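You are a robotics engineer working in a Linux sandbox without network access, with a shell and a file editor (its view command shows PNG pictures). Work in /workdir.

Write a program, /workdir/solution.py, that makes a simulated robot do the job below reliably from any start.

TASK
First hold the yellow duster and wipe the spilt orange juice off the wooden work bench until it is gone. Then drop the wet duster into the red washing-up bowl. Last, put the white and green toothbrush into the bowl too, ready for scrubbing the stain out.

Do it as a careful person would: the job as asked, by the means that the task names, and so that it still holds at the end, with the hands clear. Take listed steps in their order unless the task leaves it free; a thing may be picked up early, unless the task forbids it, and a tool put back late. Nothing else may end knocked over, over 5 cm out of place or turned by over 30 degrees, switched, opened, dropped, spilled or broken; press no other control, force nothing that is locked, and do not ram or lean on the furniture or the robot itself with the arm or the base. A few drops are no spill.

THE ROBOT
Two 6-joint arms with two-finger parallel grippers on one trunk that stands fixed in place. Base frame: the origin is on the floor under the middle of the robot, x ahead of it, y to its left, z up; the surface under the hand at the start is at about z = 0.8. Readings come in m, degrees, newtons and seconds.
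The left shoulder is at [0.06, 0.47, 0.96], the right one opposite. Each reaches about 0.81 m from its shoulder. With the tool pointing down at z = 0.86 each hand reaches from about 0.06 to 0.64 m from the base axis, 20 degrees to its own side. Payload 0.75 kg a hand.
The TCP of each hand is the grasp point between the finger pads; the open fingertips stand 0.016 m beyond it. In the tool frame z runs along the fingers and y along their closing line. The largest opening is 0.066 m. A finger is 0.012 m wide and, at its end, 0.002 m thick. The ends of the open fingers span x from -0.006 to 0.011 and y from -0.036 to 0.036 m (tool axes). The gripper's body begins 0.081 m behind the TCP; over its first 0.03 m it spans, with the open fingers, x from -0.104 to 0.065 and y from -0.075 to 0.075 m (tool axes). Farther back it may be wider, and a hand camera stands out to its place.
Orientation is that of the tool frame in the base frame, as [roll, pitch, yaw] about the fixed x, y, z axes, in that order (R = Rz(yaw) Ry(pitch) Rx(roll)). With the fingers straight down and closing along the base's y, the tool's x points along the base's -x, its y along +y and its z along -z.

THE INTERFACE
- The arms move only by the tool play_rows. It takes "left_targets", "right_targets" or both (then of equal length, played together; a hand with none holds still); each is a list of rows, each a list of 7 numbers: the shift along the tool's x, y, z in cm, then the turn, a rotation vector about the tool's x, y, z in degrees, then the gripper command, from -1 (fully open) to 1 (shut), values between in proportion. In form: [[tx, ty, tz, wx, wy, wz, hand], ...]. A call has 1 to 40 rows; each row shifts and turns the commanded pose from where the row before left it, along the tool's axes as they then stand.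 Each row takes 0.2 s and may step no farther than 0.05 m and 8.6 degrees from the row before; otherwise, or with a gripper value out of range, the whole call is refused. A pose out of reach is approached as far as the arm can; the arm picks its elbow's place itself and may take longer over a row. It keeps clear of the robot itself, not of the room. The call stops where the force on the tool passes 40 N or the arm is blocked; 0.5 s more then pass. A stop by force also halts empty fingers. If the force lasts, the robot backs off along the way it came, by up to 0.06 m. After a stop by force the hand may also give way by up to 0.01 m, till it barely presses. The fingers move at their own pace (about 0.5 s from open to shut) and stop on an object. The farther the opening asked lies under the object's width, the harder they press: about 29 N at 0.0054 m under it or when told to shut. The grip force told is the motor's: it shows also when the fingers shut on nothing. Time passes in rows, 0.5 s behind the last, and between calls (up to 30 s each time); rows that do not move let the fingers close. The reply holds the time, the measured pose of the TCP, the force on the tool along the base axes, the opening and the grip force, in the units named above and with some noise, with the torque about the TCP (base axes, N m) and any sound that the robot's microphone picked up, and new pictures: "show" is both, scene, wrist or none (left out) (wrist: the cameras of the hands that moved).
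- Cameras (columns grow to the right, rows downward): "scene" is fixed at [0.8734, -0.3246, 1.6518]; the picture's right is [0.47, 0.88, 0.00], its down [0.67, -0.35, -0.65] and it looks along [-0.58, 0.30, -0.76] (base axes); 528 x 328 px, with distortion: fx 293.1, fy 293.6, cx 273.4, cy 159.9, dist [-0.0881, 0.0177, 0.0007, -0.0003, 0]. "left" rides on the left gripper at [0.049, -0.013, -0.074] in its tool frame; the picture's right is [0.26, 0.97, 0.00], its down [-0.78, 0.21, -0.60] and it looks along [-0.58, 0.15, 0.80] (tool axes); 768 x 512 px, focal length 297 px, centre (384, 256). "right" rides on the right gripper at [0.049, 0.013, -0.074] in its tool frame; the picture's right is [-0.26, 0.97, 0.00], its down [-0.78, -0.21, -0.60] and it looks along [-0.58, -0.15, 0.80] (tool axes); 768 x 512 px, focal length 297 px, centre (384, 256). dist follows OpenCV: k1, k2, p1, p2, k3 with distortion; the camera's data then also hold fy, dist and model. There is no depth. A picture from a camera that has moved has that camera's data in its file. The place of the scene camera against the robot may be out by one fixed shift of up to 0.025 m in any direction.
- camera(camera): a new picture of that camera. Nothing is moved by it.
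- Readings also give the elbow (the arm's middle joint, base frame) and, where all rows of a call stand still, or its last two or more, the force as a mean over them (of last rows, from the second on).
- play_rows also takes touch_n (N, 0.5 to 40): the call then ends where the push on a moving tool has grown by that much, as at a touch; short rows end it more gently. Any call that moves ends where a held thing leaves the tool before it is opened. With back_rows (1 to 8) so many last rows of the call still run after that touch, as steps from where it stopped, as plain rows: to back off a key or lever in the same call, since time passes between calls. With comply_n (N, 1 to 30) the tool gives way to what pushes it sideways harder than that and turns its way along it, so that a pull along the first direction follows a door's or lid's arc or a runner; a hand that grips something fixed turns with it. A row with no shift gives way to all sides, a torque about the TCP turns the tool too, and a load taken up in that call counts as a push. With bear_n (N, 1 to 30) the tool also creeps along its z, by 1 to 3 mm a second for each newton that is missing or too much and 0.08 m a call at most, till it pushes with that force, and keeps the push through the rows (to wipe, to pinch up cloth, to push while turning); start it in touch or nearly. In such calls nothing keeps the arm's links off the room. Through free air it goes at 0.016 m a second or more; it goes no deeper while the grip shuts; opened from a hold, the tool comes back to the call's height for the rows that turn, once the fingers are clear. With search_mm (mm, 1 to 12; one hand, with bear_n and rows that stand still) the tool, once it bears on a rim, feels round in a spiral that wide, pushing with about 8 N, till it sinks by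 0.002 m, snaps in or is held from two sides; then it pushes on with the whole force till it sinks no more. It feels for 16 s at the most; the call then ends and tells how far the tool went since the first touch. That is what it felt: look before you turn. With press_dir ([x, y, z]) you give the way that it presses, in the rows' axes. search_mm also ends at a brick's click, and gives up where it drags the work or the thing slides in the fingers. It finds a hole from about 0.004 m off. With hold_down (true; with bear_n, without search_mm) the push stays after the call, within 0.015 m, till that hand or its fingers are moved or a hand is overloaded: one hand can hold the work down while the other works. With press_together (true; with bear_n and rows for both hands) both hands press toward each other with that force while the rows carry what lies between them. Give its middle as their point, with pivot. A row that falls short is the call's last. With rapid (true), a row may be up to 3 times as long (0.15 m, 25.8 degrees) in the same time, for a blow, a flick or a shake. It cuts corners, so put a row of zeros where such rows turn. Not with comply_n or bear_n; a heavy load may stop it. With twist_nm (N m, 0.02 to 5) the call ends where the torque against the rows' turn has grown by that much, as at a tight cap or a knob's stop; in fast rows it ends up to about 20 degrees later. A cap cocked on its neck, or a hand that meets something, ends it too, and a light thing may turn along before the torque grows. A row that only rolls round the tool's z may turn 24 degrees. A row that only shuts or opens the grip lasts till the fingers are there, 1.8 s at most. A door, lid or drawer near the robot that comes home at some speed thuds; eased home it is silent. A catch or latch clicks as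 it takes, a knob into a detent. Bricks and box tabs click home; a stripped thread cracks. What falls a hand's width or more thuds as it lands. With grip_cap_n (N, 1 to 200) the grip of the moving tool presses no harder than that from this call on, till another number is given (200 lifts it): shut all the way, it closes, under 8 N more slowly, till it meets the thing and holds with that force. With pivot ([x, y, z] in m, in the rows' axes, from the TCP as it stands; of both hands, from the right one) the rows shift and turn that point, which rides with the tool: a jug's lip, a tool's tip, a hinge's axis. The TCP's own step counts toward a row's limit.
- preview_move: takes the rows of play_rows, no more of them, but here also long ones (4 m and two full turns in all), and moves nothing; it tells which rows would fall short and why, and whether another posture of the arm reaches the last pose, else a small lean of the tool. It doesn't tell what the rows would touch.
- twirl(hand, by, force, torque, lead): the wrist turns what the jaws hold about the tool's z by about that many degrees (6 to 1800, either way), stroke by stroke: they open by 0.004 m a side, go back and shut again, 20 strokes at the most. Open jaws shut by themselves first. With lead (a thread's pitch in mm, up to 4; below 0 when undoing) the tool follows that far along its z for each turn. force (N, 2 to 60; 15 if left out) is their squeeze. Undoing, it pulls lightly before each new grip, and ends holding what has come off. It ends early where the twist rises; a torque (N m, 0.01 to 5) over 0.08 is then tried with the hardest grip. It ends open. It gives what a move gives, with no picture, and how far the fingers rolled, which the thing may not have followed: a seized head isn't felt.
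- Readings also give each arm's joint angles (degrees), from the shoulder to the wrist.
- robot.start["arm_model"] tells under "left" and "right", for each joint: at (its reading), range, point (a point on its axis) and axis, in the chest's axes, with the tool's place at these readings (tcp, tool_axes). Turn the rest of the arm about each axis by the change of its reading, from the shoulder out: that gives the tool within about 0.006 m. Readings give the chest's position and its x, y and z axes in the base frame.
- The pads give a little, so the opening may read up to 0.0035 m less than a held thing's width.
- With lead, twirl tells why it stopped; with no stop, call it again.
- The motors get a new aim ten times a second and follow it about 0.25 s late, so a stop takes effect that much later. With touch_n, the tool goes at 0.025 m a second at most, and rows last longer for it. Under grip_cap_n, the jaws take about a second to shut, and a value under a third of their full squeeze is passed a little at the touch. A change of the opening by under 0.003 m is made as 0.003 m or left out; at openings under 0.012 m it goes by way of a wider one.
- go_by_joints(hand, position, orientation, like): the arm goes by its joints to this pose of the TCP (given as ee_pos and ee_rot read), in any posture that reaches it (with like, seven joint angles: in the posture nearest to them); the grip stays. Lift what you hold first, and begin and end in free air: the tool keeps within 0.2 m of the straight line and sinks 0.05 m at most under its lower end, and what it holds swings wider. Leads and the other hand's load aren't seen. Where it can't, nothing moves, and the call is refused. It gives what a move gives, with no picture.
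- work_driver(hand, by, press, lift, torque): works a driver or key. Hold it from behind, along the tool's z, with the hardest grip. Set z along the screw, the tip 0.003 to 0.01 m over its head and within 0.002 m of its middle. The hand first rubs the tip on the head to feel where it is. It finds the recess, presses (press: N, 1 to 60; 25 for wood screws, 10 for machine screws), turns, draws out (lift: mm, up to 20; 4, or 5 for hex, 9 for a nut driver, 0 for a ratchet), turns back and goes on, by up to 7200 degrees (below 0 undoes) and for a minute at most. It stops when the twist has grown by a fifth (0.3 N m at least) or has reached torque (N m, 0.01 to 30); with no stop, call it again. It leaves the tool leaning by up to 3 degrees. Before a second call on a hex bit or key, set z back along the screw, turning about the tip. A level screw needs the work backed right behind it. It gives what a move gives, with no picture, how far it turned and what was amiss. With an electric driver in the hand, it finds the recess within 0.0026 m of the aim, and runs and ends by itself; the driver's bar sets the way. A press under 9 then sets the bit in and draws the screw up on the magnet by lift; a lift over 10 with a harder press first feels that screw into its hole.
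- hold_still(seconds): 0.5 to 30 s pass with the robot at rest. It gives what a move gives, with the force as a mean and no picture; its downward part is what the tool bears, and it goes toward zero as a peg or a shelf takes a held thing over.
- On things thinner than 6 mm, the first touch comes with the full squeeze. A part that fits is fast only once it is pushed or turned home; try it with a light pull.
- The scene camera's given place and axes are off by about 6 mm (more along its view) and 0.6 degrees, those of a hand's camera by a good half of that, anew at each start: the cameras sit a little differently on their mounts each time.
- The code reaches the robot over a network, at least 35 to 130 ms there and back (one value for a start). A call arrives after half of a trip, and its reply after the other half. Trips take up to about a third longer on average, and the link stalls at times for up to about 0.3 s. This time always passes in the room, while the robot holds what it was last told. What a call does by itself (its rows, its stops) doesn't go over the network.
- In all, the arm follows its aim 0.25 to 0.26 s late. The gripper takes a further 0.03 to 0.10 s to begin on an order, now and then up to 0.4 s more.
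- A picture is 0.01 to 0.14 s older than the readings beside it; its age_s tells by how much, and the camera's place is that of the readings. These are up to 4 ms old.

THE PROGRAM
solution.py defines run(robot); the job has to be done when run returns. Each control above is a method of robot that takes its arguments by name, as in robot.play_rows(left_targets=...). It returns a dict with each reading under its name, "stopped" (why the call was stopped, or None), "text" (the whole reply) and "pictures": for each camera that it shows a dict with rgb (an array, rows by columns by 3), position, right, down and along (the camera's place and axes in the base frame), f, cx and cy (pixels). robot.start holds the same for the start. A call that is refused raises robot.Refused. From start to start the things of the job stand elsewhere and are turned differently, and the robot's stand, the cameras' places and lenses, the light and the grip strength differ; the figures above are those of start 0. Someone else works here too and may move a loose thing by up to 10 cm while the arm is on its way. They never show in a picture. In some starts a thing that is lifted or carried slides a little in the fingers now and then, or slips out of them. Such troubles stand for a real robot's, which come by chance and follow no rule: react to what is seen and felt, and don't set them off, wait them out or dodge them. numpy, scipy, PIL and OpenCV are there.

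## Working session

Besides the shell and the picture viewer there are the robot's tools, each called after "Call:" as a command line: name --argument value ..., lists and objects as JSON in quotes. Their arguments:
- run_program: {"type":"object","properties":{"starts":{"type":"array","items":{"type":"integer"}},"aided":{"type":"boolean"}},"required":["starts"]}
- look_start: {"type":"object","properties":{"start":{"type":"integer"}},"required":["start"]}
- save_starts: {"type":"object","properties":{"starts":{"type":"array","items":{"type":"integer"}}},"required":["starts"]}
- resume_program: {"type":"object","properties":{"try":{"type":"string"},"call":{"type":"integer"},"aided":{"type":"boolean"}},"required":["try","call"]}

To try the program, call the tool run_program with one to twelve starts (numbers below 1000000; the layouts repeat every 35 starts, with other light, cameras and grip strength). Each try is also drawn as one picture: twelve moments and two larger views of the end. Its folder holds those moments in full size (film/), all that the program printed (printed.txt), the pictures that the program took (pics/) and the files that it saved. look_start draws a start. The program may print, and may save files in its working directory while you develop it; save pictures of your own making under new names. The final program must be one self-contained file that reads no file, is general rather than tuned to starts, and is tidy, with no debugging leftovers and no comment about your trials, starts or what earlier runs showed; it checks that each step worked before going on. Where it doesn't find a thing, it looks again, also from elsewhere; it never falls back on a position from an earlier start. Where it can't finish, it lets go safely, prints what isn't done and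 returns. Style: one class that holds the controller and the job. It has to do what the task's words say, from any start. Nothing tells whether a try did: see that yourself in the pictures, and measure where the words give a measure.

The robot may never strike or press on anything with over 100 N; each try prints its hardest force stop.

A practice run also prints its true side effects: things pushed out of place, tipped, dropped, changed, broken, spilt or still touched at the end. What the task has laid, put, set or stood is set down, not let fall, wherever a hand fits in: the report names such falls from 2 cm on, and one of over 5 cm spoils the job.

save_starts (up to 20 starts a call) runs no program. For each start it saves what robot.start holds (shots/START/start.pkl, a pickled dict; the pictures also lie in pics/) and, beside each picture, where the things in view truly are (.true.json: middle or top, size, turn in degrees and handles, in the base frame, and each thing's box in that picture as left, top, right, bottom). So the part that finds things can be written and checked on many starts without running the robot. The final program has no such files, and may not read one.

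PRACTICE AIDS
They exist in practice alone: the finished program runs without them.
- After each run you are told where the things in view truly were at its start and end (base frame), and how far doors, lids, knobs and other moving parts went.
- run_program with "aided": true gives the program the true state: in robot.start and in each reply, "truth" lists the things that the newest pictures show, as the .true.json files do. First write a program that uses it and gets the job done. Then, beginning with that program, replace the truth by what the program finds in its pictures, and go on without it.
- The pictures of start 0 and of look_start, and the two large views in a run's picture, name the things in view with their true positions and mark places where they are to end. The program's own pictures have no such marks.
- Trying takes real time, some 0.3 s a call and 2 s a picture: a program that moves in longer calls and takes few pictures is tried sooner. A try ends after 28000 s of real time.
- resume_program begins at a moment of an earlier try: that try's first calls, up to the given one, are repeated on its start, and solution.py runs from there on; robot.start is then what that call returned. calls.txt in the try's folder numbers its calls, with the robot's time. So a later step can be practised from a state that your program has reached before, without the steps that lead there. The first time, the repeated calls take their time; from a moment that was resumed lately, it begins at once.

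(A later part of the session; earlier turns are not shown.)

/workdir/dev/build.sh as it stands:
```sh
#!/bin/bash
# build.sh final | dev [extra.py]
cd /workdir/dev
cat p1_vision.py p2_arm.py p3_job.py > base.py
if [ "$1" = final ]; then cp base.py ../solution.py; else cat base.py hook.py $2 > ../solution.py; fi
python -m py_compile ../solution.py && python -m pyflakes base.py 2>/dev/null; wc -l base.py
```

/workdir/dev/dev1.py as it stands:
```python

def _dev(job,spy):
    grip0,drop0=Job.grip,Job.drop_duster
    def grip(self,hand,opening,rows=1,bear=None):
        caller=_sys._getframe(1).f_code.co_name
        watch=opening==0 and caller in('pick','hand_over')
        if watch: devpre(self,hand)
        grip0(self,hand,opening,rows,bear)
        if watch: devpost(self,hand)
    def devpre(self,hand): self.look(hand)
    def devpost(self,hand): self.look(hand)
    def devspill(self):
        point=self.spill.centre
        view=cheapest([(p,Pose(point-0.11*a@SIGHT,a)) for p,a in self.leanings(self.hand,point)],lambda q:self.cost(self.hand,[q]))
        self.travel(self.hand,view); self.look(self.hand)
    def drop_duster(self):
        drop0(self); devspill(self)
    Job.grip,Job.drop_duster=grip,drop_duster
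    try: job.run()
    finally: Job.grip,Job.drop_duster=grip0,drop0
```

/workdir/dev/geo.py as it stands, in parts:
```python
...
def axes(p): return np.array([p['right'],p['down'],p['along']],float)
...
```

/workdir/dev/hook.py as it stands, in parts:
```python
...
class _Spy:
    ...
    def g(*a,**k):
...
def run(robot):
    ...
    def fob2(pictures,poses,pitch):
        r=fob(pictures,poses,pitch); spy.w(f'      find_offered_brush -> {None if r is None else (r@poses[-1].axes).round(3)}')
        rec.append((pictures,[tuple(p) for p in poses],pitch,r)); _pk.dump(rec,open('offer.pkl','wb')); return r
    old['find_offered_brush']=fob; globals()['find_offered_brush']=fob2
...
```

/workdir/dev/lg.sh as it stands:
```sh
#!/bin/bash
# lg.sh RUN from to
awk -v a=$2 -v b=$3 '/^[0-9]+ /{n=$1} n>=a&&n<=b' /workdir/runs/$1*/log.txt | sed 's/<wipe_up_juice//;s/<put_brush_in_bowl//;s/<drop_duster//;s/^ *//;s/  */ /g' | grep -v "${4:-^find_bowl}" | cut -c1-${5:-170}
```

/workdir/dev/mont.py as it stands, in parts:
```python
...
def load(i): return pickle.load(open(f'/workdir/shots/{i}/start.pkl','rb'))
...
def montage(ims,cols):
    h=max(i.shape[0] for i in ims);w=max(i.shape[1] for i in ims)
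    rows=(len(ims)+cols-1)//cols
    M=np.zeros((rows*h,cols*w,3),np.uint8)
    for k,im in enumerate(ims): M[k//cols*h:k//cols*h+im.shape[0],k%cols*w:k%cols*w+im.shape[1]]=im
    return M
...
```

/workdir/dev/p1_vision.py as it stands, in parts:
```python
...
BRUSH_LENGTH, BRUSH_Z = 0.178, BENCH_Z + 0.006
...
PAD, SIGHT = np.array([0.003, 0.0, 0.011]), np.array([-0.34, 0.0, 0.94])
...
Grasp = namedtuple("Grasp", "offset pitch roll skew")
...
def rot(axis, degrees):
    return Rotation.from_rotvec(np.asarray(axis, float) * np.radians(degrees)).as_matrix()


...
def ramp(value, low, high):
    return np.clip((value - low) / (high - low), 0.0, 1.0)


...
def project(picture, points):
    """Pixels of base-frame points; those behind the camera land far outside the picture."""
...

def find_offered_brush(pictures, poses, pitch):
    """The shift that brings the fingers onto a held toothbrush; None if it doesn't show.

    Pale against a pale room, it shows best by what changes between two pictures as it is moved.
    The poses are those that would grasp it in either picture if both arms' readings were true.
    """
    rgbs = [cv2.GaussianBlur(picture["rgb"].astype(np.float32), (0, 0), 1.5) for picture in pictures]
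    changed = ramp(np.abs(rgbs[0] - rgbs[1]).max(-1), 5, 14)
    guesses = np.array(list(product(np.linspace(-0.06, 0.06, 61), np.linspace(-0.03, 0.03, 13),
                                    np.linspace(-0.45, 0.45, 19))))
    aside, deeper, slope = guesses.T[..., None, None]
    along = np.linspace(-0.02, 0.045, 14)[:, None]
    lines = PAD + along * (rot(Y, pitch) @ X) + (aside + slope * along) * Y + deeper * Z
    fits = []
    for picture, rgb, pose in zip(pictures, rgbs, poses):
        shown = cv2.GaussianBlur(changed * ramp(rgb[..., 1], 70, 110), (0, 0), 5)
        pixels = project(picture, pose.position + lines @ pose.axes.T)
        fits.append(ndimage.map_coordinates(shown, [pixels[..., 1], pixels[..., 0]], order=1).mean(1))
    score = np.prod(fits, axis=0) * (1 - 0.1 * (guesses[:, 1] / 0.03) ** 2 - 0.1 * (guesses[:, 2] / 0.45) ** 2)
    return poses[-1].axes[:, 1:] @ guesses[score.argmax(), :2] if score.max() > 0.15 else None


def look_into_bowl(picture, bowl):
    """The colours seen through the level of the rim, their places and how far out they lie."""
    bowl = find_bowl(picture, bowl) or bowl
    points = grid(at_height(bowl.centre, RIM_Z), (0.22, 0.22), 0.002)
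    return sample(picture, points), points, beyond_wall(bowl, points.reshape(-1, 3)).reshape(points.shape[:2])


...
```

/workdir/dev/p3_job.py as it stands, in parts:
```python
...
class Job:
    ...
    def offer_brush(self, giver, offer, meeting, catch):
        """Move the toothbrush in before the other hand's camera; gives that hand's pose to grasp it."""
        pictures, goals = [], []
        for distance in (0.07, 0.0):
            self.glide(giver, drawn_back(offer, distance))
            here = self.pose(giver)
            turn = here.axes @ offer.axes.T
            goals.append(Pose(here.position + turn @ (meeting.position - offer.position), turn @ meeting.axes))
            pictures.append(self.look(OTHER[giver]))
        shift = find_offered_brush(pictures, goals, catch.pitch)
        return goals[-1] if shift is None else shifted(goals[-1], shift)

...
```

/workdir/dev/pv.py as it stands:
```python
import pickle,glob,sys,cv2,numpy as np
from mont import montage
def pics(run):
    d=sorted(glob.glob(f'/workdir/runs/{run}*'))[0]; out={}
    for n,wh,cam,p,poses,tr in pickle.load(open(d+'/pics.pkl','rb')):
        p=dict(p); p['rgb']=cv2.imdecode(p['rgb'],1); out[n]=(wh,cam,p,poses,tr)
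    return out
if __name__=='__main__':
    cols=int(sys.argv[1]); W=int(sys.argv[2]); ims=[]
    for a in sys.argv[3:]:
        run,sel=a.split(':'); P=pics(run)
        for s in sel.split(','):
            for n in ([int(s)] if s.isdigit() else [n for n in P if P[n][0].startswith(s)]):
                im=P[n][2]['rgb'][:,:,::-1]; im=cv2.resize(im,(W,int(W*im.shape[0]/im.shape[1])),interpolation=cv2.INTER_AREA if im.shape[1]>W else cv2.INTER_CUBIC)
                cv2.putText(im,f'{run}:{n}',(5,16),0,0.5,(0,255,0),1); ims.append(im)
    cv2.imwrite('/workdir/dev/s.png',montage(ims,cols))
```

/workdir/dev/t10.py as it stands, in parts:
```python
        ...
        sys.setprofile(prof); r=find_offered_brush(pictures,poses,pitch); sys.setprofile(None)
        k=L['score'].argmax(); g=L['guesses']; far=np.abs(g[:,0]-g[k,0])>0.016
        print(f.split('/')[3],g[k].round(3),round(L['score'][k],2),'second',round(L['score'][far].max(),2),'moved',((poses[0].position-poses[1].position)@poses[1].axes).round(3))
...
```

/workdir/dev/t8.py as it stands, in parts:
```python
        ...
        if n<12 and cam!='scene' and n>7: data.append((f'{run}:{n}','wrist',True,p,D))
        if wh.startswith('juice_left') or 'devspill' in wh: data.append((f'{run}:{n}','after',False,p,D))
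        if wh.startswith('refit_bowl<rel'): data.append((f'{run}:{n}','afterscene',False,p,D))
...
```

```bash
cd /workdir/dev; ./lg.sh 020 17 40 "^find_bowl\|^share\|^cheap" 130; python pv.py 4 337 020:devpre,devpost; cp s.png s2.png; python t10.py 3 020; python -c "
import cv2,numpy as np
a,b=cv2.imread('s.png'),cv2.imread('s2.png'); w=min(a.shape[1],b.shape[1]); cv2.imwrite('s.png',np.vstack([a[:,:w],b[:,:w]]))"
```

```text
17 glide<back_off<take_brush R4 t112.7 [527,-190,887] F[18,12,-2] w10.9 q[34,35,73,-9,62,35]
18 travel<hand_over R12 t116.1 [427,-189,1050] F[16,5,-2] w10.9 q[15,15,92,63,80,-22]
19 travel<hand_over L26 t121.9 [431,8,1071] F[-12,10,-2] w66.0 q[42,18,83,55,38,-150]
20 glide<offer_brush<hand_over R1 t122.6 [426,-190,1052] F[12,4,-2] w10.9 q[15,15,92,64,81,-23]
21 offer_brush<hand_over left toothbrush=[0.449,-0.155,1.029],33.0
22 glide<offer_brush<hand_over R3 t123.9 [410,-131,1034] F[1,-1,5] w10.9 q[23,16,94,67,72,-24]
23 offer_brush<hand_over left toothbrush=[0.431,-0.096,1.013],33.0
find_offered_brush -> [-0. -0.044 0.015]
24 glide<hand_over L3 t125.2 [433,-36,1009] F[-11,12,1] w66.0 q[46,27,80,58,31,-154]
25 glide<nudge<hand_over L5 t126.8 [447,-87,983] F[-13,15,-1] w66.0 q[48,38,67,52,30,-147]
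26 devpre<grip<hand_over left toothbrush=[0.431,-0.096,1.012],33.0
27 devpre<grip<hand_over right
28 grip<grip<hand_over L2 t128.3 [449,-88,984] F[-7,10,1] w11.2 q[48,38,66,52,30,-146]
29 devpost<grip<hand_over left toothbrush=[0.43,-0.094,1.007],35.0
30 devpost<grip<hand_over right
31 grip<grip<hand_over R2 t129.8 [409,-130,1030] F[-5,-2,0] w65.7 q[23,17,94,67,72,-24]
32 glide<back_off<hand_over R4 t131.1 [429,-215,1062] F[-1,0,-8] w65.7 q[11,14,92,63,85,-22]
33 travel<park<hand_over R10 t133.7 [303,-472,1102] F[11,0,6] w65.7 q[-3,-28,109,3,89,-4]
34 travel<_dev L12 t137.4 [440,232,978] F[15,-9,-1] w10.9 q[26,20,80,15,83,-97]
35 refit_bowl<check_bowl scene toothbrush=[0.424,0.19,0.998],63.0
36 glide<lay L11 t140.2 [419,198,845] F[3,0,6] w10.9 q[31,28,94,17,59,-98]
37 touch_down<lay L5b t141.8 [419,197,835] F[3,-1,6] w10.9 q[31,29,95,17,57,-99]
38 touch_down<lay L5b t143.3 [419,197,827] F[2,-1,7] w10.9 q[31,30,95,18,56,-99]
39 touch_down<lay L5b t144.9 [420,196,821] F[3,-1,8] w10.9 q[31,30,95,18,55,-100]
40 glide<nudge<touch_down L1 t145.7 [420,196,820] F[1,1,11] w10.9 q[31,30,95,18,55,-100]
020_start1042 [-0.044  0.015  0.05 ] 0.77 second 0.54 moved [-0.003  0.045  0.045]
```

View /workdir/dev/s.png

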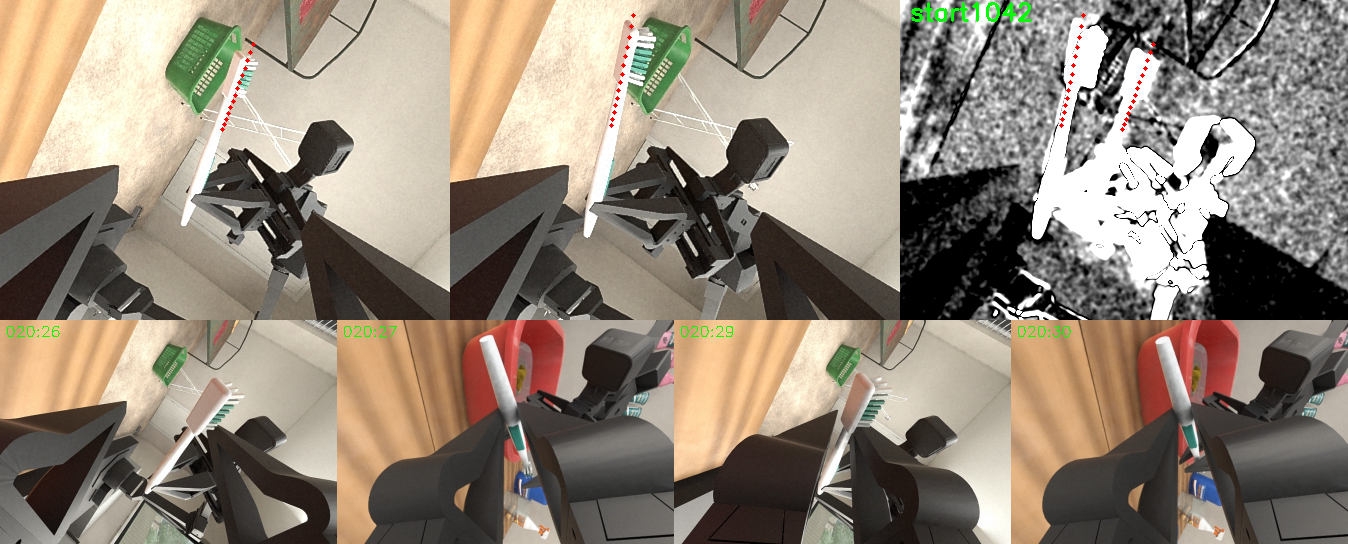

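```bash
cd /workdir; python - <<'E'
p='dev/p1_vision.py'; s=open(p).read()
a='''    changed = ramp(np.abs(rgbs[0] - rgbs[1]).max(-1), 5, 14)
'''
b='''    gain = np.median((rgbs[0] + 1) / (rgbs[1] + 1), axis=(0, 1))
    changed = ramp(np.abs(rgbs[0] - gain * rgbs[1]).max(-1), 6, 16)
'''
assert a in s; open(p,'w').write(s.replace(a,b))
E
dev/build.sh dev dev1.py; cd dev; python t10.py 3 020; python - <<'E'
import pickle,numpy as np,cv2
P=pickle.load(open('/workdir/runs/020_start1042/offer.pkl','rb'))[0][0]
a,b=[cv2.GaussianBlur(p['rgb'].astype(np.float32),(0,0),1.5) for p in P]
for lo,hi in((20,60),(60,120),(120,180),(180,230),(230,256)):
    m=(a[...,1]>lo)&(a[...,1]<hi); print(lo,hi,np.median(((a+1)/(b+1))[m],axis=0).round(3))
E
```

```text
1206 base.py
020_start1042 [-0.046  0.025  0.   ] 0.53 second 0.21 moved [-0.003  0.045  0.045]
20 60 [1.055 1.058 1.057]
60 120 [1.051 1.053 1.053]
120 180 [1.048 1.051 1.052]
180 230 [1.046 1.048 1.048]
230 256 [1.017 1.04  1.046]
```

View /workdir/dev/s.png

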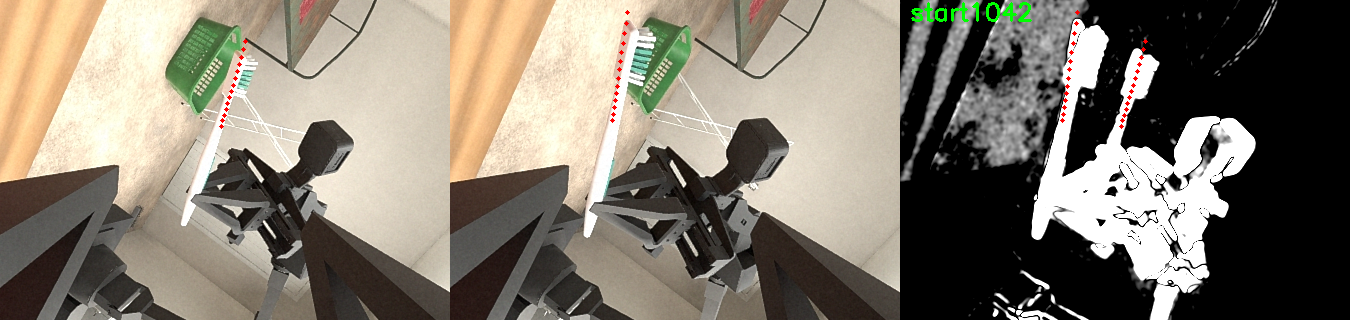

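```bash
cd /workdir; python - <<'E'
p='dev/p1_vision.py'; s=open(p).read()
a=s.index("def find_offered_brush"); b=s.index("def look_into_bowl")
s=s[:a]+'''def find_offered_brush(pictures, poses, grasp):
    """The shift that brings the fingers onto a held toothbrush; None if it doesn't show.

    Pale against a pale room, it shows best by what changes between two pictures as it is moved.
    The poses are those that would grasp it in either picture if both arms' readings were true.
    """
    before, after = (cv2.GaussianBlur(picture["rgb"].astype(np.float32), (0, 0), 1.5) for picture in pictures)
    gain = np.median((before + 1) / (after + 1), axis=(0, 1))
    changed = ramp(np.abs(np.minimum(before, 255 * gain) - np.minimum(gain * after, 255)).max(-1), 6, 16)
    axis, spans = rot(Y, grasp.pitch) @ X, np.array([0.04, 0.06, 0.03, 0.45])
    guesses = spans * list(product(*(np.linspace(-1, 1, count) for count in (11, 49, 9, 13))))
    shifts = guesses[:, :3] @ [axis, Y, Z]
    along = BRUSH_LENGTH / 2 - grasp.offset + np.r_[np.linspace(-0.075, -0.005, 12), 0.007, 0.014]
    lines = PAD + shifts[:, None] + along[:, None] * (axis + guesses[:, 3:, None] * Y)
    score = 1 - ((guesses / spans) ** 2) @ [0.05, 0.0, 0.1, 0.1]
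    for picture, rgb, pose in zip(pictures, (before, after), poses):
        pale = cv2.GaussianBlur(changed * ramp(rgb[..., 1], 70, 110), (0, 0), 4)
        pixels = project(picture, pose.position + lines @ pose.axes.T)
        shown = ndimage.map_coordinates(pale, [pixels[..., 1], pixels[..., 0]], order=1)
        score = score * shown[:, :-2].mean(1) * (1 - 0.4 * shown[:, -2:].mean(1))
    return poses[-1].axes @ shifts[score.argmax()] if score.max() > 0.2 else None


'''+s[b:]
open(p,'w').write(s)
p='dev/p3_job.py'; s=open(p).read()
s=s.replace("find_offered_brush(pictures, goals, catch.pitch)","find_offered_brush(pictures, goals, catch)")
open(p,'w').write(s)
p='dev/hook.py'; s=open(p).read()
s=s.replace("[tuple(p) for p in poses],pitch,r)","[tuple(p) for p in poses],tuple(pitch),r)")
open(p,'w').write(s)
p='dev/t10.py'; s=open(p).read()
s=s.replace("L={}\n","L={}; pitch=Grasp(*pitch) if isinstance(pitch,tuple) else Grasp(0.03,15,0,0)\n").replace("g[:,0]-g[k,0]","g[:,1]-g[k,1]")
open(p,'w').write(s)
E
dev/build.sh dev dev1.py; cd dev; time python t10.py 3 020
```

```text
1206 base.py
020_start1042 [-0.016 -0.045  0.03   0.075] 0.67 second 0.26 moved [-0.003  0.045  0.045]
real	0m1.522s
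user	0m1.041s
sys	0m0.258s
```

View /workdir/dev/s.png

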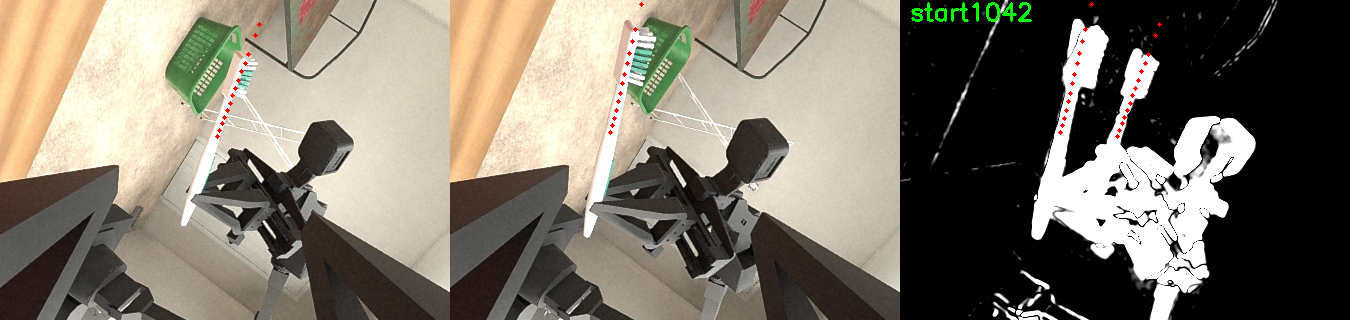

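```bash
cd /workdir; sed -i 's/np.array(\[0.04, 0.06, 0.03, 0.45\])/np.array([0.04, 0.07, 0.04, 0.45])/; s/for count in (11, 49, 9, 13)/for count in (11, 57, 11, 13)/' dev/p1_vision.py; dev/build.sh dev dev1.py; cd dev; python t10.py 3 020
```

```text
1206 base.py
020_start1042 [-0.016 -0.045  0.032  0.075] 0.71 second 0.26 moved [-0.003  0.045  0.045]
```

Call:
run_program --starts '[1048,1049,1050,1053,1055,1056,1057,1059,1061,1063,1065,1069]'

```text
start 1048: the program ran to its end; ended at 170 s after 114 calls; force stops 0; side effects: none; picture: runs/021_start1048/film.png
truly, at the start (base frame, m): yellow duster middle [0.291, -0.093, 0.814], its own corners [[0.394, -0.061, 0.802], [0.368, -0.13, 0.81], [0.176, -0.159, 0.788], [0.276, 0.003, 0.801]], 32% lying open; washing up bowl middle [0.42, 0.17, 0.875], turned -90.0 degrees; old toothbrush middle [0.634, -0.139, 0.808], turned 75.0 degrees; clothes peg middle [0.27, 0.41, 0.805], turned -111.0 degrees
truly, at the end (base frame, m): washing up bowl middle [0.42, 0.17, 0.875], turned -90.0 degrees; old toothbrush middle [0.438, 0.162, 0.851], turned 120.0 degrees
truly, parts that move: left bench drawer slides from 0 (shut) to 320 (open) mm: 0 at the start, 0 to 0 on the way, 0 at the end; middle bench drawer slides from 0 (shut) to 320 (open) mm: 0 at the start, 0 to 0 on the way, 0 at the end
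[54 t87.3] Done: wipe up the juice
[63 t102.3] Done: drop the duster into the bowl
[109 t163.0] Done: put the toothbrush into the bowl

start 1049: the program ran to its end; ended at 180 s after 112 calls; force stops 0; side effects: none; picture: runs/021_start1049/film.png
truly, at the start (base frame, m): yellow duster middle [0.291, -0.093, 0.814], its own corners [[0.394, -0.061, 0.802], [0.368, -0.13, 0.81], [0.176, -0.159, 0.788], [0.276, 0.003, 0.801]], 32% lying open; washing up bowl middle [0.42, 0.17, 0.875], turned -90.0 degrees; old toothbrush middle [0.668, -0.17, 0.808], turned -6.0 degrees; clothes peg middle [0.27, 0.41, 0.805], turned -111.0 degrees
truly, at the end (base frame, m): yellow duster middle [0.436, 0.185, 0.822], its own corners [[0.452, 0.133, 0.813], [0.423, 0.161, 0.815], [0.379, 0.089, 0.807], [0.384, 0.29, 0.808]], 26% lying open; washing up bowl middle [0.42, 0.17, 0.875], turned -90.0 degrees; old toothbrush middle [0.439, 0.165, 0.851], turned 120.0 degrees
truly, parts that move: left bench drawer slides from 0 (shut) to 320 (open) mm: 0 at the start, 0 to 0 on the way, 0 at the end; middle bench drawer slides from 0 (shut) to 320 (open) mm: 0 at the start, 0 to 0 on the way, 0 at the end
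[54 t95.7] Done: wipe up the juice
[63 t112.3] Done: drop the duster into the bowl
[107 t172.4] Done: put the toothbrush into the bowl

start 1050: the program ran to its end; ended at 170 s after 112 calls; force stops 0; side effects: none; picture: runs/021_start1050/film.png
truly, at the start (base frame, m): yellow duster middle [0.291, -0.143, 0.814], its own corners [[0.394, -0.111, 0.802], [0.368, -0.18, 0.81], [0.176, -0.209, 0.788], [0.276, -0.047, 0.801]], 32% lying open; washing up bowl middle [0.36, 0.116, 0.875], turned -177.0 degrees; old toothbrush middle [0.536, -0.24, 0.808], turned -11.0 degrees; clothes peg middle [0.27, 0.36, 0.805], turned -111.0 degrees; clothes peg middle [0.34, 0.356, 0.805], turned -103.0 degrees
truly, at the end (base frame, m): yellow duster middle [0.373, 0.114, 0.822], its own corners [[0.398, 0.088, 0.805], [0.348, 0.136, 0.805], [0.292, 0.045, 0.808], [0.354, 0.218, 0.818]], 25% lying open; washing up bowl middle [0.36, 0.116, 0.875], turned -177.0 degrees; old toothbrush middle [0.352, 0.127, 0.854], turned -142.0 degrees; clothes peg middle [0.27, 0.36, 0.805], turned -111.0 degrees; clothes peg middle [0.34, 0.356, 0.805], turned -103.0 degrees; clothes peg middle [0.41, 0.352, 0.805], turned -75.0 degrees
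truly, parts that move: left bench drawer slides from 0 (shut) to 320 (open) mm: 0 at the start, 0 to 0 on the way, 0 at the end
[54 t86.0] Done: wipe up the juice
[63 t99.9] Done: drop the duster into the bowl
[107 t161.8] Done: put the toothbrush into the bowl

start 1053: the program ran to its end; ended at 171 s after 116 calls; force stops 0; side effects: none; picture: runs/021_start1053/film.png
truly, at the start (base frame, m): yellow duster middle [0.391, -0.093, 0.814], its own corners [[0.494, -0.061, 0.802], [0.468, -0.13, 0.81], [0.276, -0.159, 0.788], [0.376, 0.003, 0.801]], 32% lying open; washing up bowl middle [0.548, 0.175, 0.875], turned -179.0 degrees; old toothbrush middle [0.699, -0.198, 0.808], turned -1.0 degrees
truly, at the end (base frame, m): yellow duster middle [0.542, 0.12, 0.827], its own corners [[0.602, 0.17, 0.844], [0.638, 0.136, 0.834], [0.509, 0.101, 0.806], [0.537, 0.139, 0.805]], 21% lying open; washing up bowl middle [0.548, 0.175, 0.875], turned -179.0 degrees; old toothbrush middle [0.534, 0.173, 0.851], turned -178.0 degrees; clothes peg middle [0.37, 0.41, 0.805], turned -111.0 degrees; clothes peg middle [0.44, 0.406, 0.805], turned -103.0 degrees; clothes peg middle [0.51, 0.402, 0.805], turned -75.0 degrees
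truly, parts that move: left bench drawer slides from 0 (shut) to 320 (open) mm: 0 at the start, 0 to 0 on the way, 0 at the end; middle bench drawer slides from 0 (shut) to 320 (open) mm: 0 at the start, 0 to 0 on the way, 0 at the end
[56 t89.2] Done: wipe up the juice
[65 t102.8] Done: drop the duster into the bowl
[111 t164.2] Done: put the toothbrush into the bowl

start 1055: the program ran to its end; ended at 172 s after 111 calls; force stops 0; side effects: none; picture: runs/021_start1055/film.png
truly, at the start (base frame, m): yellow duster middle [0.341, -0.143, 0.814], its own corners [[0.444, -0.111, 0.802], [0.418, -0.18, 0.81], [0.226, -0.209, 0.788], [0.326, -0.047, 0.801]], 32% lying open; washing up bowl middle [0.572, 0.108, 0.875], turned -179.0 degrees; old toothbrush middle [0.665, -0.256, 0.808], turned -2.0 degrees; clothes peg middle [0.32, 0.36, 0.805], turned -111.0 degrees; clothes peg middle [0.39, 0.356, 0.805], turned -103.0 degrees
truly, at the end (base frame, m): washing up bowl middle [0.572, 0.108, 0.875], turned -179.0 degrees; old toothbrush middle [0.579, 0.074, 0.85], turned -178.0 degrees; clothes peg middle [0.39, 0.356, 0.805], turned -103.0 degrees; clothes peg middle [0.46, 0.352, 0.805], turned -75.0 degrees
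truly, parts that move: middle bench drawer slides from 0 (shut) to 320 (open) mm: 0 at the start, 0 to 0 on the way, 0 at the end; left bench drawer slides from 0 (shut) to 320 (open) mm: 0 at the start, 0 to 0 on the way, 0 at the end
[54 t92.8] Done: wipe up the juice
[63 t106.9] Done: drop the duster into the bowl
[106 t164.9] Done: put the toothbrush into the bowl

start 1056: the program ran to its end; ended at 198 s after 140 calls; force stops 0; side effects: none; picture: runs/021_start1056/film.png
truly, at the start (base frame, m): yellow duster middle [0.341, -0.093, 0.814], its own corners [[0.444, -0.061, 0.802], [0.418, -0.13, 0.81], [0.226, -0.159, 0.788], [0.326, 0.003, 0.801]], 32% lying open; washing up bowl middle [0.476, 0.184, 0.875], turned 1.0 degrees; old toothbrush middle [0.677, -0.163, 0.808], turned -83.0 degrees
truly, at the end (base frame, m): yellow duster middle [0.475, 0.141, 0.825], its own corners [[0.475, 0.221, 0.805], [0.458, 0.132, 0.806], [0.433, 0.099, 0.805], [0.46, 0.179, 0.806]], 22% lying open; washing up bowl middle [0.476, 0.184, 0.875], turned 1.0 degrees; old toothbrush middle [0.475, 0.198, 0.851], turned 39.0 degrees; clothes peg middle [0.32, 0.41, 0.805], turned -111.0 degrees; clothes peg middle [0.39, 0.406, 0.805], turned -103.0 degrees; clothes peg middle [0.46, 0.402, 0.805], turned -75.0 degrees
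truly, parts that move: middle bench drawer slides from 0 (shut) to 320 (open) mm: 0 at the start, 0 to 0 on the way, 0 at the end; left bench drawer slides from 0 (shut) to 320 (open) mm: 0 at the start, 0 to 0 on the way, 0 at the end
[56 t90.3] Done: wipe up the juice
[65 t103.9] Done: drop the duster into the bowl
[135 t191.4] Done: put the toothbrush into the bowl

start 1057: the program ran to its end; ended at 164 s after 111 calls; force stops 0; side effects: none; picture: runs/021_start1057/film.png
truly, at the start (base frame, m): yellow duster middle [0.291, -0.093, 0.814], its own corners [[0.394, -0.061, 0.802], [0.368, -0.13, 0.81], [0.176, -0.159, 0.788], [0.276, 0.003, 0.801]], 32% lying open; washing up bowl middle [0.42, 0.17, 0.875], turned -90.0 degrees; old toothbrush middle [0.485, -0.226, 0.808], turned 15.0 degrees
truly, at the end (base frame, m): yellow duster middle [0.412, 0.198, 0.823], its own corners [[0.434, 0.143, 0.819], [0.364, 0.171, 0.806], [0.384, 0.109, 0.817], [0.354, 0.282, 0.807]], 22% lying open; washing up bowl middle [0.42, 0.17, 0.875], turned -90.0 degrees; old toothbrush middle [0.435, 0.192, 0.85], turned 125.0 degrees
truly, parts that move: left bench drawer slides from 0 (shut) to 320 (open) mm: 0 at the start, 0 to 0 on the way, 0 at the end; middle bench drawer slides from 0 (shut) to 320 (open) mm: 0 at the start, 0 to 0 on the way, 0 at the end
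[54 t87.2] Done: wipe up the juice
[63 t102.9] Done: drop the duster into the bowl
[106 t157.2] Done: put the toothbrush into the bowl

start 1059: the program ran to its end; ended at 163 s after 117 calls; force stops 0; side effects: none; picture: runs/021_start1059/film.png
truly, at the start (base frame, m): yellow duster middle [0.391, -0.093, 0.814], its own corners [[0.494, -0.061, 0.802], [0.468, -0.13, 0.81], [0.276, -0.159, 0.788], [0.376, 0.003, 0.801]], 32% lying open; washing up bowl middle [0.52, 0.17, 0.875], turned -90.0 degrees; old toothbrush middle [0.649, -0.175, 0.808], turned -3.0 degrees
truly, at the end (base frame, m): yellow duster middle [0.52, 0.135, 0.823], its own corners [[0.597, 0.194, 0.829], [0.553, 0.099, 0.807], [0.464, 0.103, 0.805], [0.457, 0.212, 0.811]], 22% lying open; washing up bowl middle [0.523, 0.17, 0.875], turned -90.0 degrees; old toothbrush middle [0.546, 0.181, 0.851], turned 127.0 degrees; clothes peg middle [0.37, 0.41, 0.805], turned -111.0 degrees; clothes peg middle [0.44, 0.406, 0.805], turned -103.0 degrees; clothes peg middle [0.51, 0.402, 0.805], turned -75.0 degrees
truly, parts that move: left bench drawer slides from 0 (shut) to 320 (open) mm: 0 at the start, 0 to 0 on the way, 0 at the end; middle bench drawer slides from 0 (shut) to 320 (open) mm: 0 at the start, 0 to 0 on the way, 0 at the end
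[56 t86.8] Done: wipe up the juice
[65 t100.9] Done: drop the duster into the bowl
[112 t157.3] Done: put the toothbrush into the bowl

start 1061: the program ran to its end; ended at 207 s after 139 calls; force stops 0; side effects: none; picture: runs/021_start1061/film.png
truly, at the start (base frame, m): yellow duster middle [0.341, -0.143, 0.814], its own corners [[0.444, -0.111, 0.802], [0.418, -0.18, 0.81], [0.226, -0.209, 0.788], [0.326, -0.047, 0.801]], 32% lying open; washing up bowl middle [0.47, 0.12, 0.875], turned -90.0 degrees; old toothbrush middle [0.696, -0.232, 0.808], turned 124.0 degrees; clothes peg middle [0.32, 0.36, 0.805], turned -111.0 degrees
truly, at the end (base frame, m): washing up bowl middle [0.47, 0.12, 0.875], turned -90.0 degrees; old toothbrush middle [0.466, 0.135, 0.852], turned -62.0 degrees
truly, parts that move: left bench drawer slides from 0 (shut) to 320 (open) mm: 0 at the start, 0 to 0 on the way, 0 at the end
[56 t95.2] Done: wipe up the juice
[65 t112.6] Done: drop the duster into the bowl
[134 t200.4] Done: put the toothbrush into the bowl

start 1063: the program ran to its end; ended at 170 s after 114 calls; force stops 1, the hardest at 40 N; side effects: none; picture: runs/021_start1063/film.png
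truly, at the start (base frame, m): yellow duster middle [0.291, -0.043, 0.814], its own corners [[0.394, -0.011, 0.802], [0.368, -0.08, 0.81], [0.176, -0.109, 0.788], [0.276, 0.053, 0.801]], 32% lying open; washing up bowl middle [0.42, 0.22, 0.875], turned -90.0 degrees; old toothbrush middle [0.66, -0.145, 0.808], turned -1.0 degrees; clothes peg middle [0.27, 0.46, 0.805], turned -111.0 degrees
truly, at the end (base frame, m): yellow duster middle [0.408, 0.204, 0.823], its own corners [[0.414, 0.174, 0.822], [0.364, 0.196, 0.805], [0.422, 0.236, 0.805], [0.477, 0.212, 0.805]], 21% lying open; washing up bowl middle [0.42, 0.22, 0.875], turned -90.0 degrees; old toothbrush middle [0.394, 0.236, 0.851], turned 47.0 degrees
truly, parts that move: left bench drawer slides from 0 (shut) to 320 (open) mm: 0 at the start, 0 to 0 on the way, 0 at the end; middle bench drawer slides from 0 (shut) to 320 (open) mm: 0 at the start, 0 to 0 on the way, 0 at the end
[56 t93.5] Done: wipe up the juice
[65 t107.6] Done: drop the duster into the bowl
[109 t162.6] Done: put the toothbrush into the bowl

start 1065: the program ran to its end; ended at 203 s after 150 calls; force stops 0; side effects: none; picture: runs/021_start1065/film.png
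truly, at the start (base frame, m): yellow duster middle [0.291, -0.043, 0.814], its own corners [[0.394, -0.011, 0.802], [0.368, -0.08, 0.81], [0.176, -0.109, 0.788], [0.276, 0.053, 0.801]], 32% lying open; washing up bowl middle [0.436, 0.222, 0.875], turned -5.0 degrees; old toothbrush middle [0.606, -0.082, 0.808], turned 96.0 degrees; clothes peg middle [0.27, 0.46, 0.805], turned -111.0 degrees
truly, at the end (base frame, m): yellow duster middle [0.379, 0.196, 0.823], its own corners [[0.375, 0.195, 0.805], [0.384, 0.192, 0.805], [0.319, 0.125, 0.818], [0.359, 0.284, 0.805]], 21% lying open; washing up bowl middle [0.436, 0.222, 0.875], turned -5.0 degrees; old toothbrush middle [0.424, 0.186, 0.851], turned 137.0 degrees
truly, parts that move: left bench drawer slides from 0 (shut) to 320 (open) mm: 0 at the start, 0 to 0 on the way, 0 at the end; middle bench drawer slides from 0 (shut) to 320 (open) mm: 0 at the start, 0 to 0 on the way, 0 at the end
[54 t86.1] Done: wipe up the juice
[63 t100.4] Done: drop the duster into the bowl
[69 t106.3] Setback: the toothbrush is no longer where it was seen
[145 t197.1] Done: put the toothbrush into the bowl

start 1069: the program ran to its end; ended at 162 s after 112 calls; force stops 0; side effects: none; picture: runs/021_start1069/film.png
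truly, at the start (base frame, m): yellow duster middle [0.291, -0.043, 0.814], its own corners [[0.394, -0.011, 0.802], [0.368, -0.08, 0.81], [0.176, -0.109, 0.788], [0.276, 0.053, 0.801]], 32% lying open; washing up bowl middle [0.42, 0.22, 0.875], turned -90.0 degrees; old toothbrush middle [0.602, -0.064, 0.808], turned -94.0 degrees; clothes peg middle [0.27, 0.46, 0.805], turned -111.0 degrees
truly, at the end (base frame, m): yellow duster middle [0.398, 0.207, 0.826], its own corners [[0.419, 0.231, 0.805], [0.356, 0.181, 0.813], [0.359, 0.22, 0.805], [0.461, 0.253, 0.805]], 25% lying open; washing up bowl middle [0.42, 0.22, 0.875], turned -90.0 degrees; old toothbrush middle [0.446, 0.231, 0.851], turned -67.0 degrees
truly, parts that move: left bench drawer slides from 0 (shut) to 320 (open) mm: 0 at the start, 0 to 0 on the way, 0 at the end
[56 t87.9] Done: wipe up the juice
[65 t103.8] Done: drop the duster into the bowl
[107 t156.1] Done: put the toothbrush into the bowl
```

```bash
cd /workdir/dev; python t10.py 6 021; grep -h "STOP=stop" ../runs/021*/log.txt | cut -c1-330; cp s.png s2.png; python - <<'E'
import glob,os,cv2,numpy as np
from pv import pics
from mont import montage
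ims=[];sp=[]
for d in sorted(glob.glob('/workdir/runs/021*/pics.pkl')):
    r=d.split('/')[3]; P=pics(r)
    for n,(wh,cam,p,poses,tr) in P.items():
        if wh.startswith('devpre') and 'hand_over' in wh and cam=='left':
            im=cv2.resize(p['rgb'][:400,84:684,::-1],(297,198),interpolation=cv2.INTER_AREA).copy(); cv2.putText(im,f'{r[4:]}:{n}',(5,16),0,0.5,(0,0,255),1); ims.append(im)
        if wh.startswith('devspill'):
            im=cv2.resize(p['rgb'][:360,84:684,::-1],(400,240),interpolation=cv2.INTER_AREA).copy(); cv2.putText(im,f'{r[4:]}:{n}',(5,16),0,0.5,(0,0,255),1); sp.append(im)
a,b=cv2.imread('s2.png'),montage(ims,6); w=min(a.shape[1],b.shape[1]); cv2.imwrite('s.png',np.vstack([a[:,:w],b[:,:w]])); cv2.imwrite('s2.png',montage(sp,4))
E
```

```text
021_start1048 [ 0.008 -0.005  0.016  0.   ] 0.76 second 0.48 moved [-0.018  0.047  0.042]
021_start1049 [0.    0.007 0.    0.   ] 0.84 second 0.33 moved [-0.019  0.043  0.04 ]
021_start1050 [-0.008  0.01  -0.016  0.075] 0.83 second 0.51 moved [-0.002  0.044  0.043]
021_start1053 [-0.016  0.     0.016  0.075] 0.77 second 0.52 moved [-0.03   0.038  0.039]
021_start1055 [-0.016  0.     0.008  0.075] 0.77 second 0.3 moved [-0.015  0.042  0.041]
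021_start1056 [0.    0.    0.016 0.075] 0.87 second 0.33 moved [-0.004  0.042  0.045]
021_start1057 [-0.008 -0.013  0.     0.   ] 0.86 second 0.25 moved [-0.005  0.042  0.047]
021_start1059 [-0.024 -0.008  0.008  0.075] 0.71 second 0.43 moved [-0.011  0.046  0.041]
021_start1061 [-0.008 -0.008  0.     0.   ] 0.9 second 0.26 moved [-0.016  0.046  0.042]
021_start1063 [-0.008 -0.013 -0.016 -0.075] 0.81 second 0.25 moved [-0.027  0.045  0.032]
021_start1065 [ 0.008 -0.008  0.     0.   ] 0.84 second 0.31 moved [-0.005  0.05   0.036]
021_start1069 [-0.016  0.    -0.032 -0.075] 0.84 second 0.32 moved [-0.031  0.04   0.033]
81 grip<grip<pick R2 t122.4 [634,-150,818] F[6,5,0] w14.1 q[34,53,60,-28,38,56] STOP=stopped in row 1 (right hand): the force on the tool passed its limit at 40 N (the readings are from after the stop); the commanded pose is now the measured one []
```

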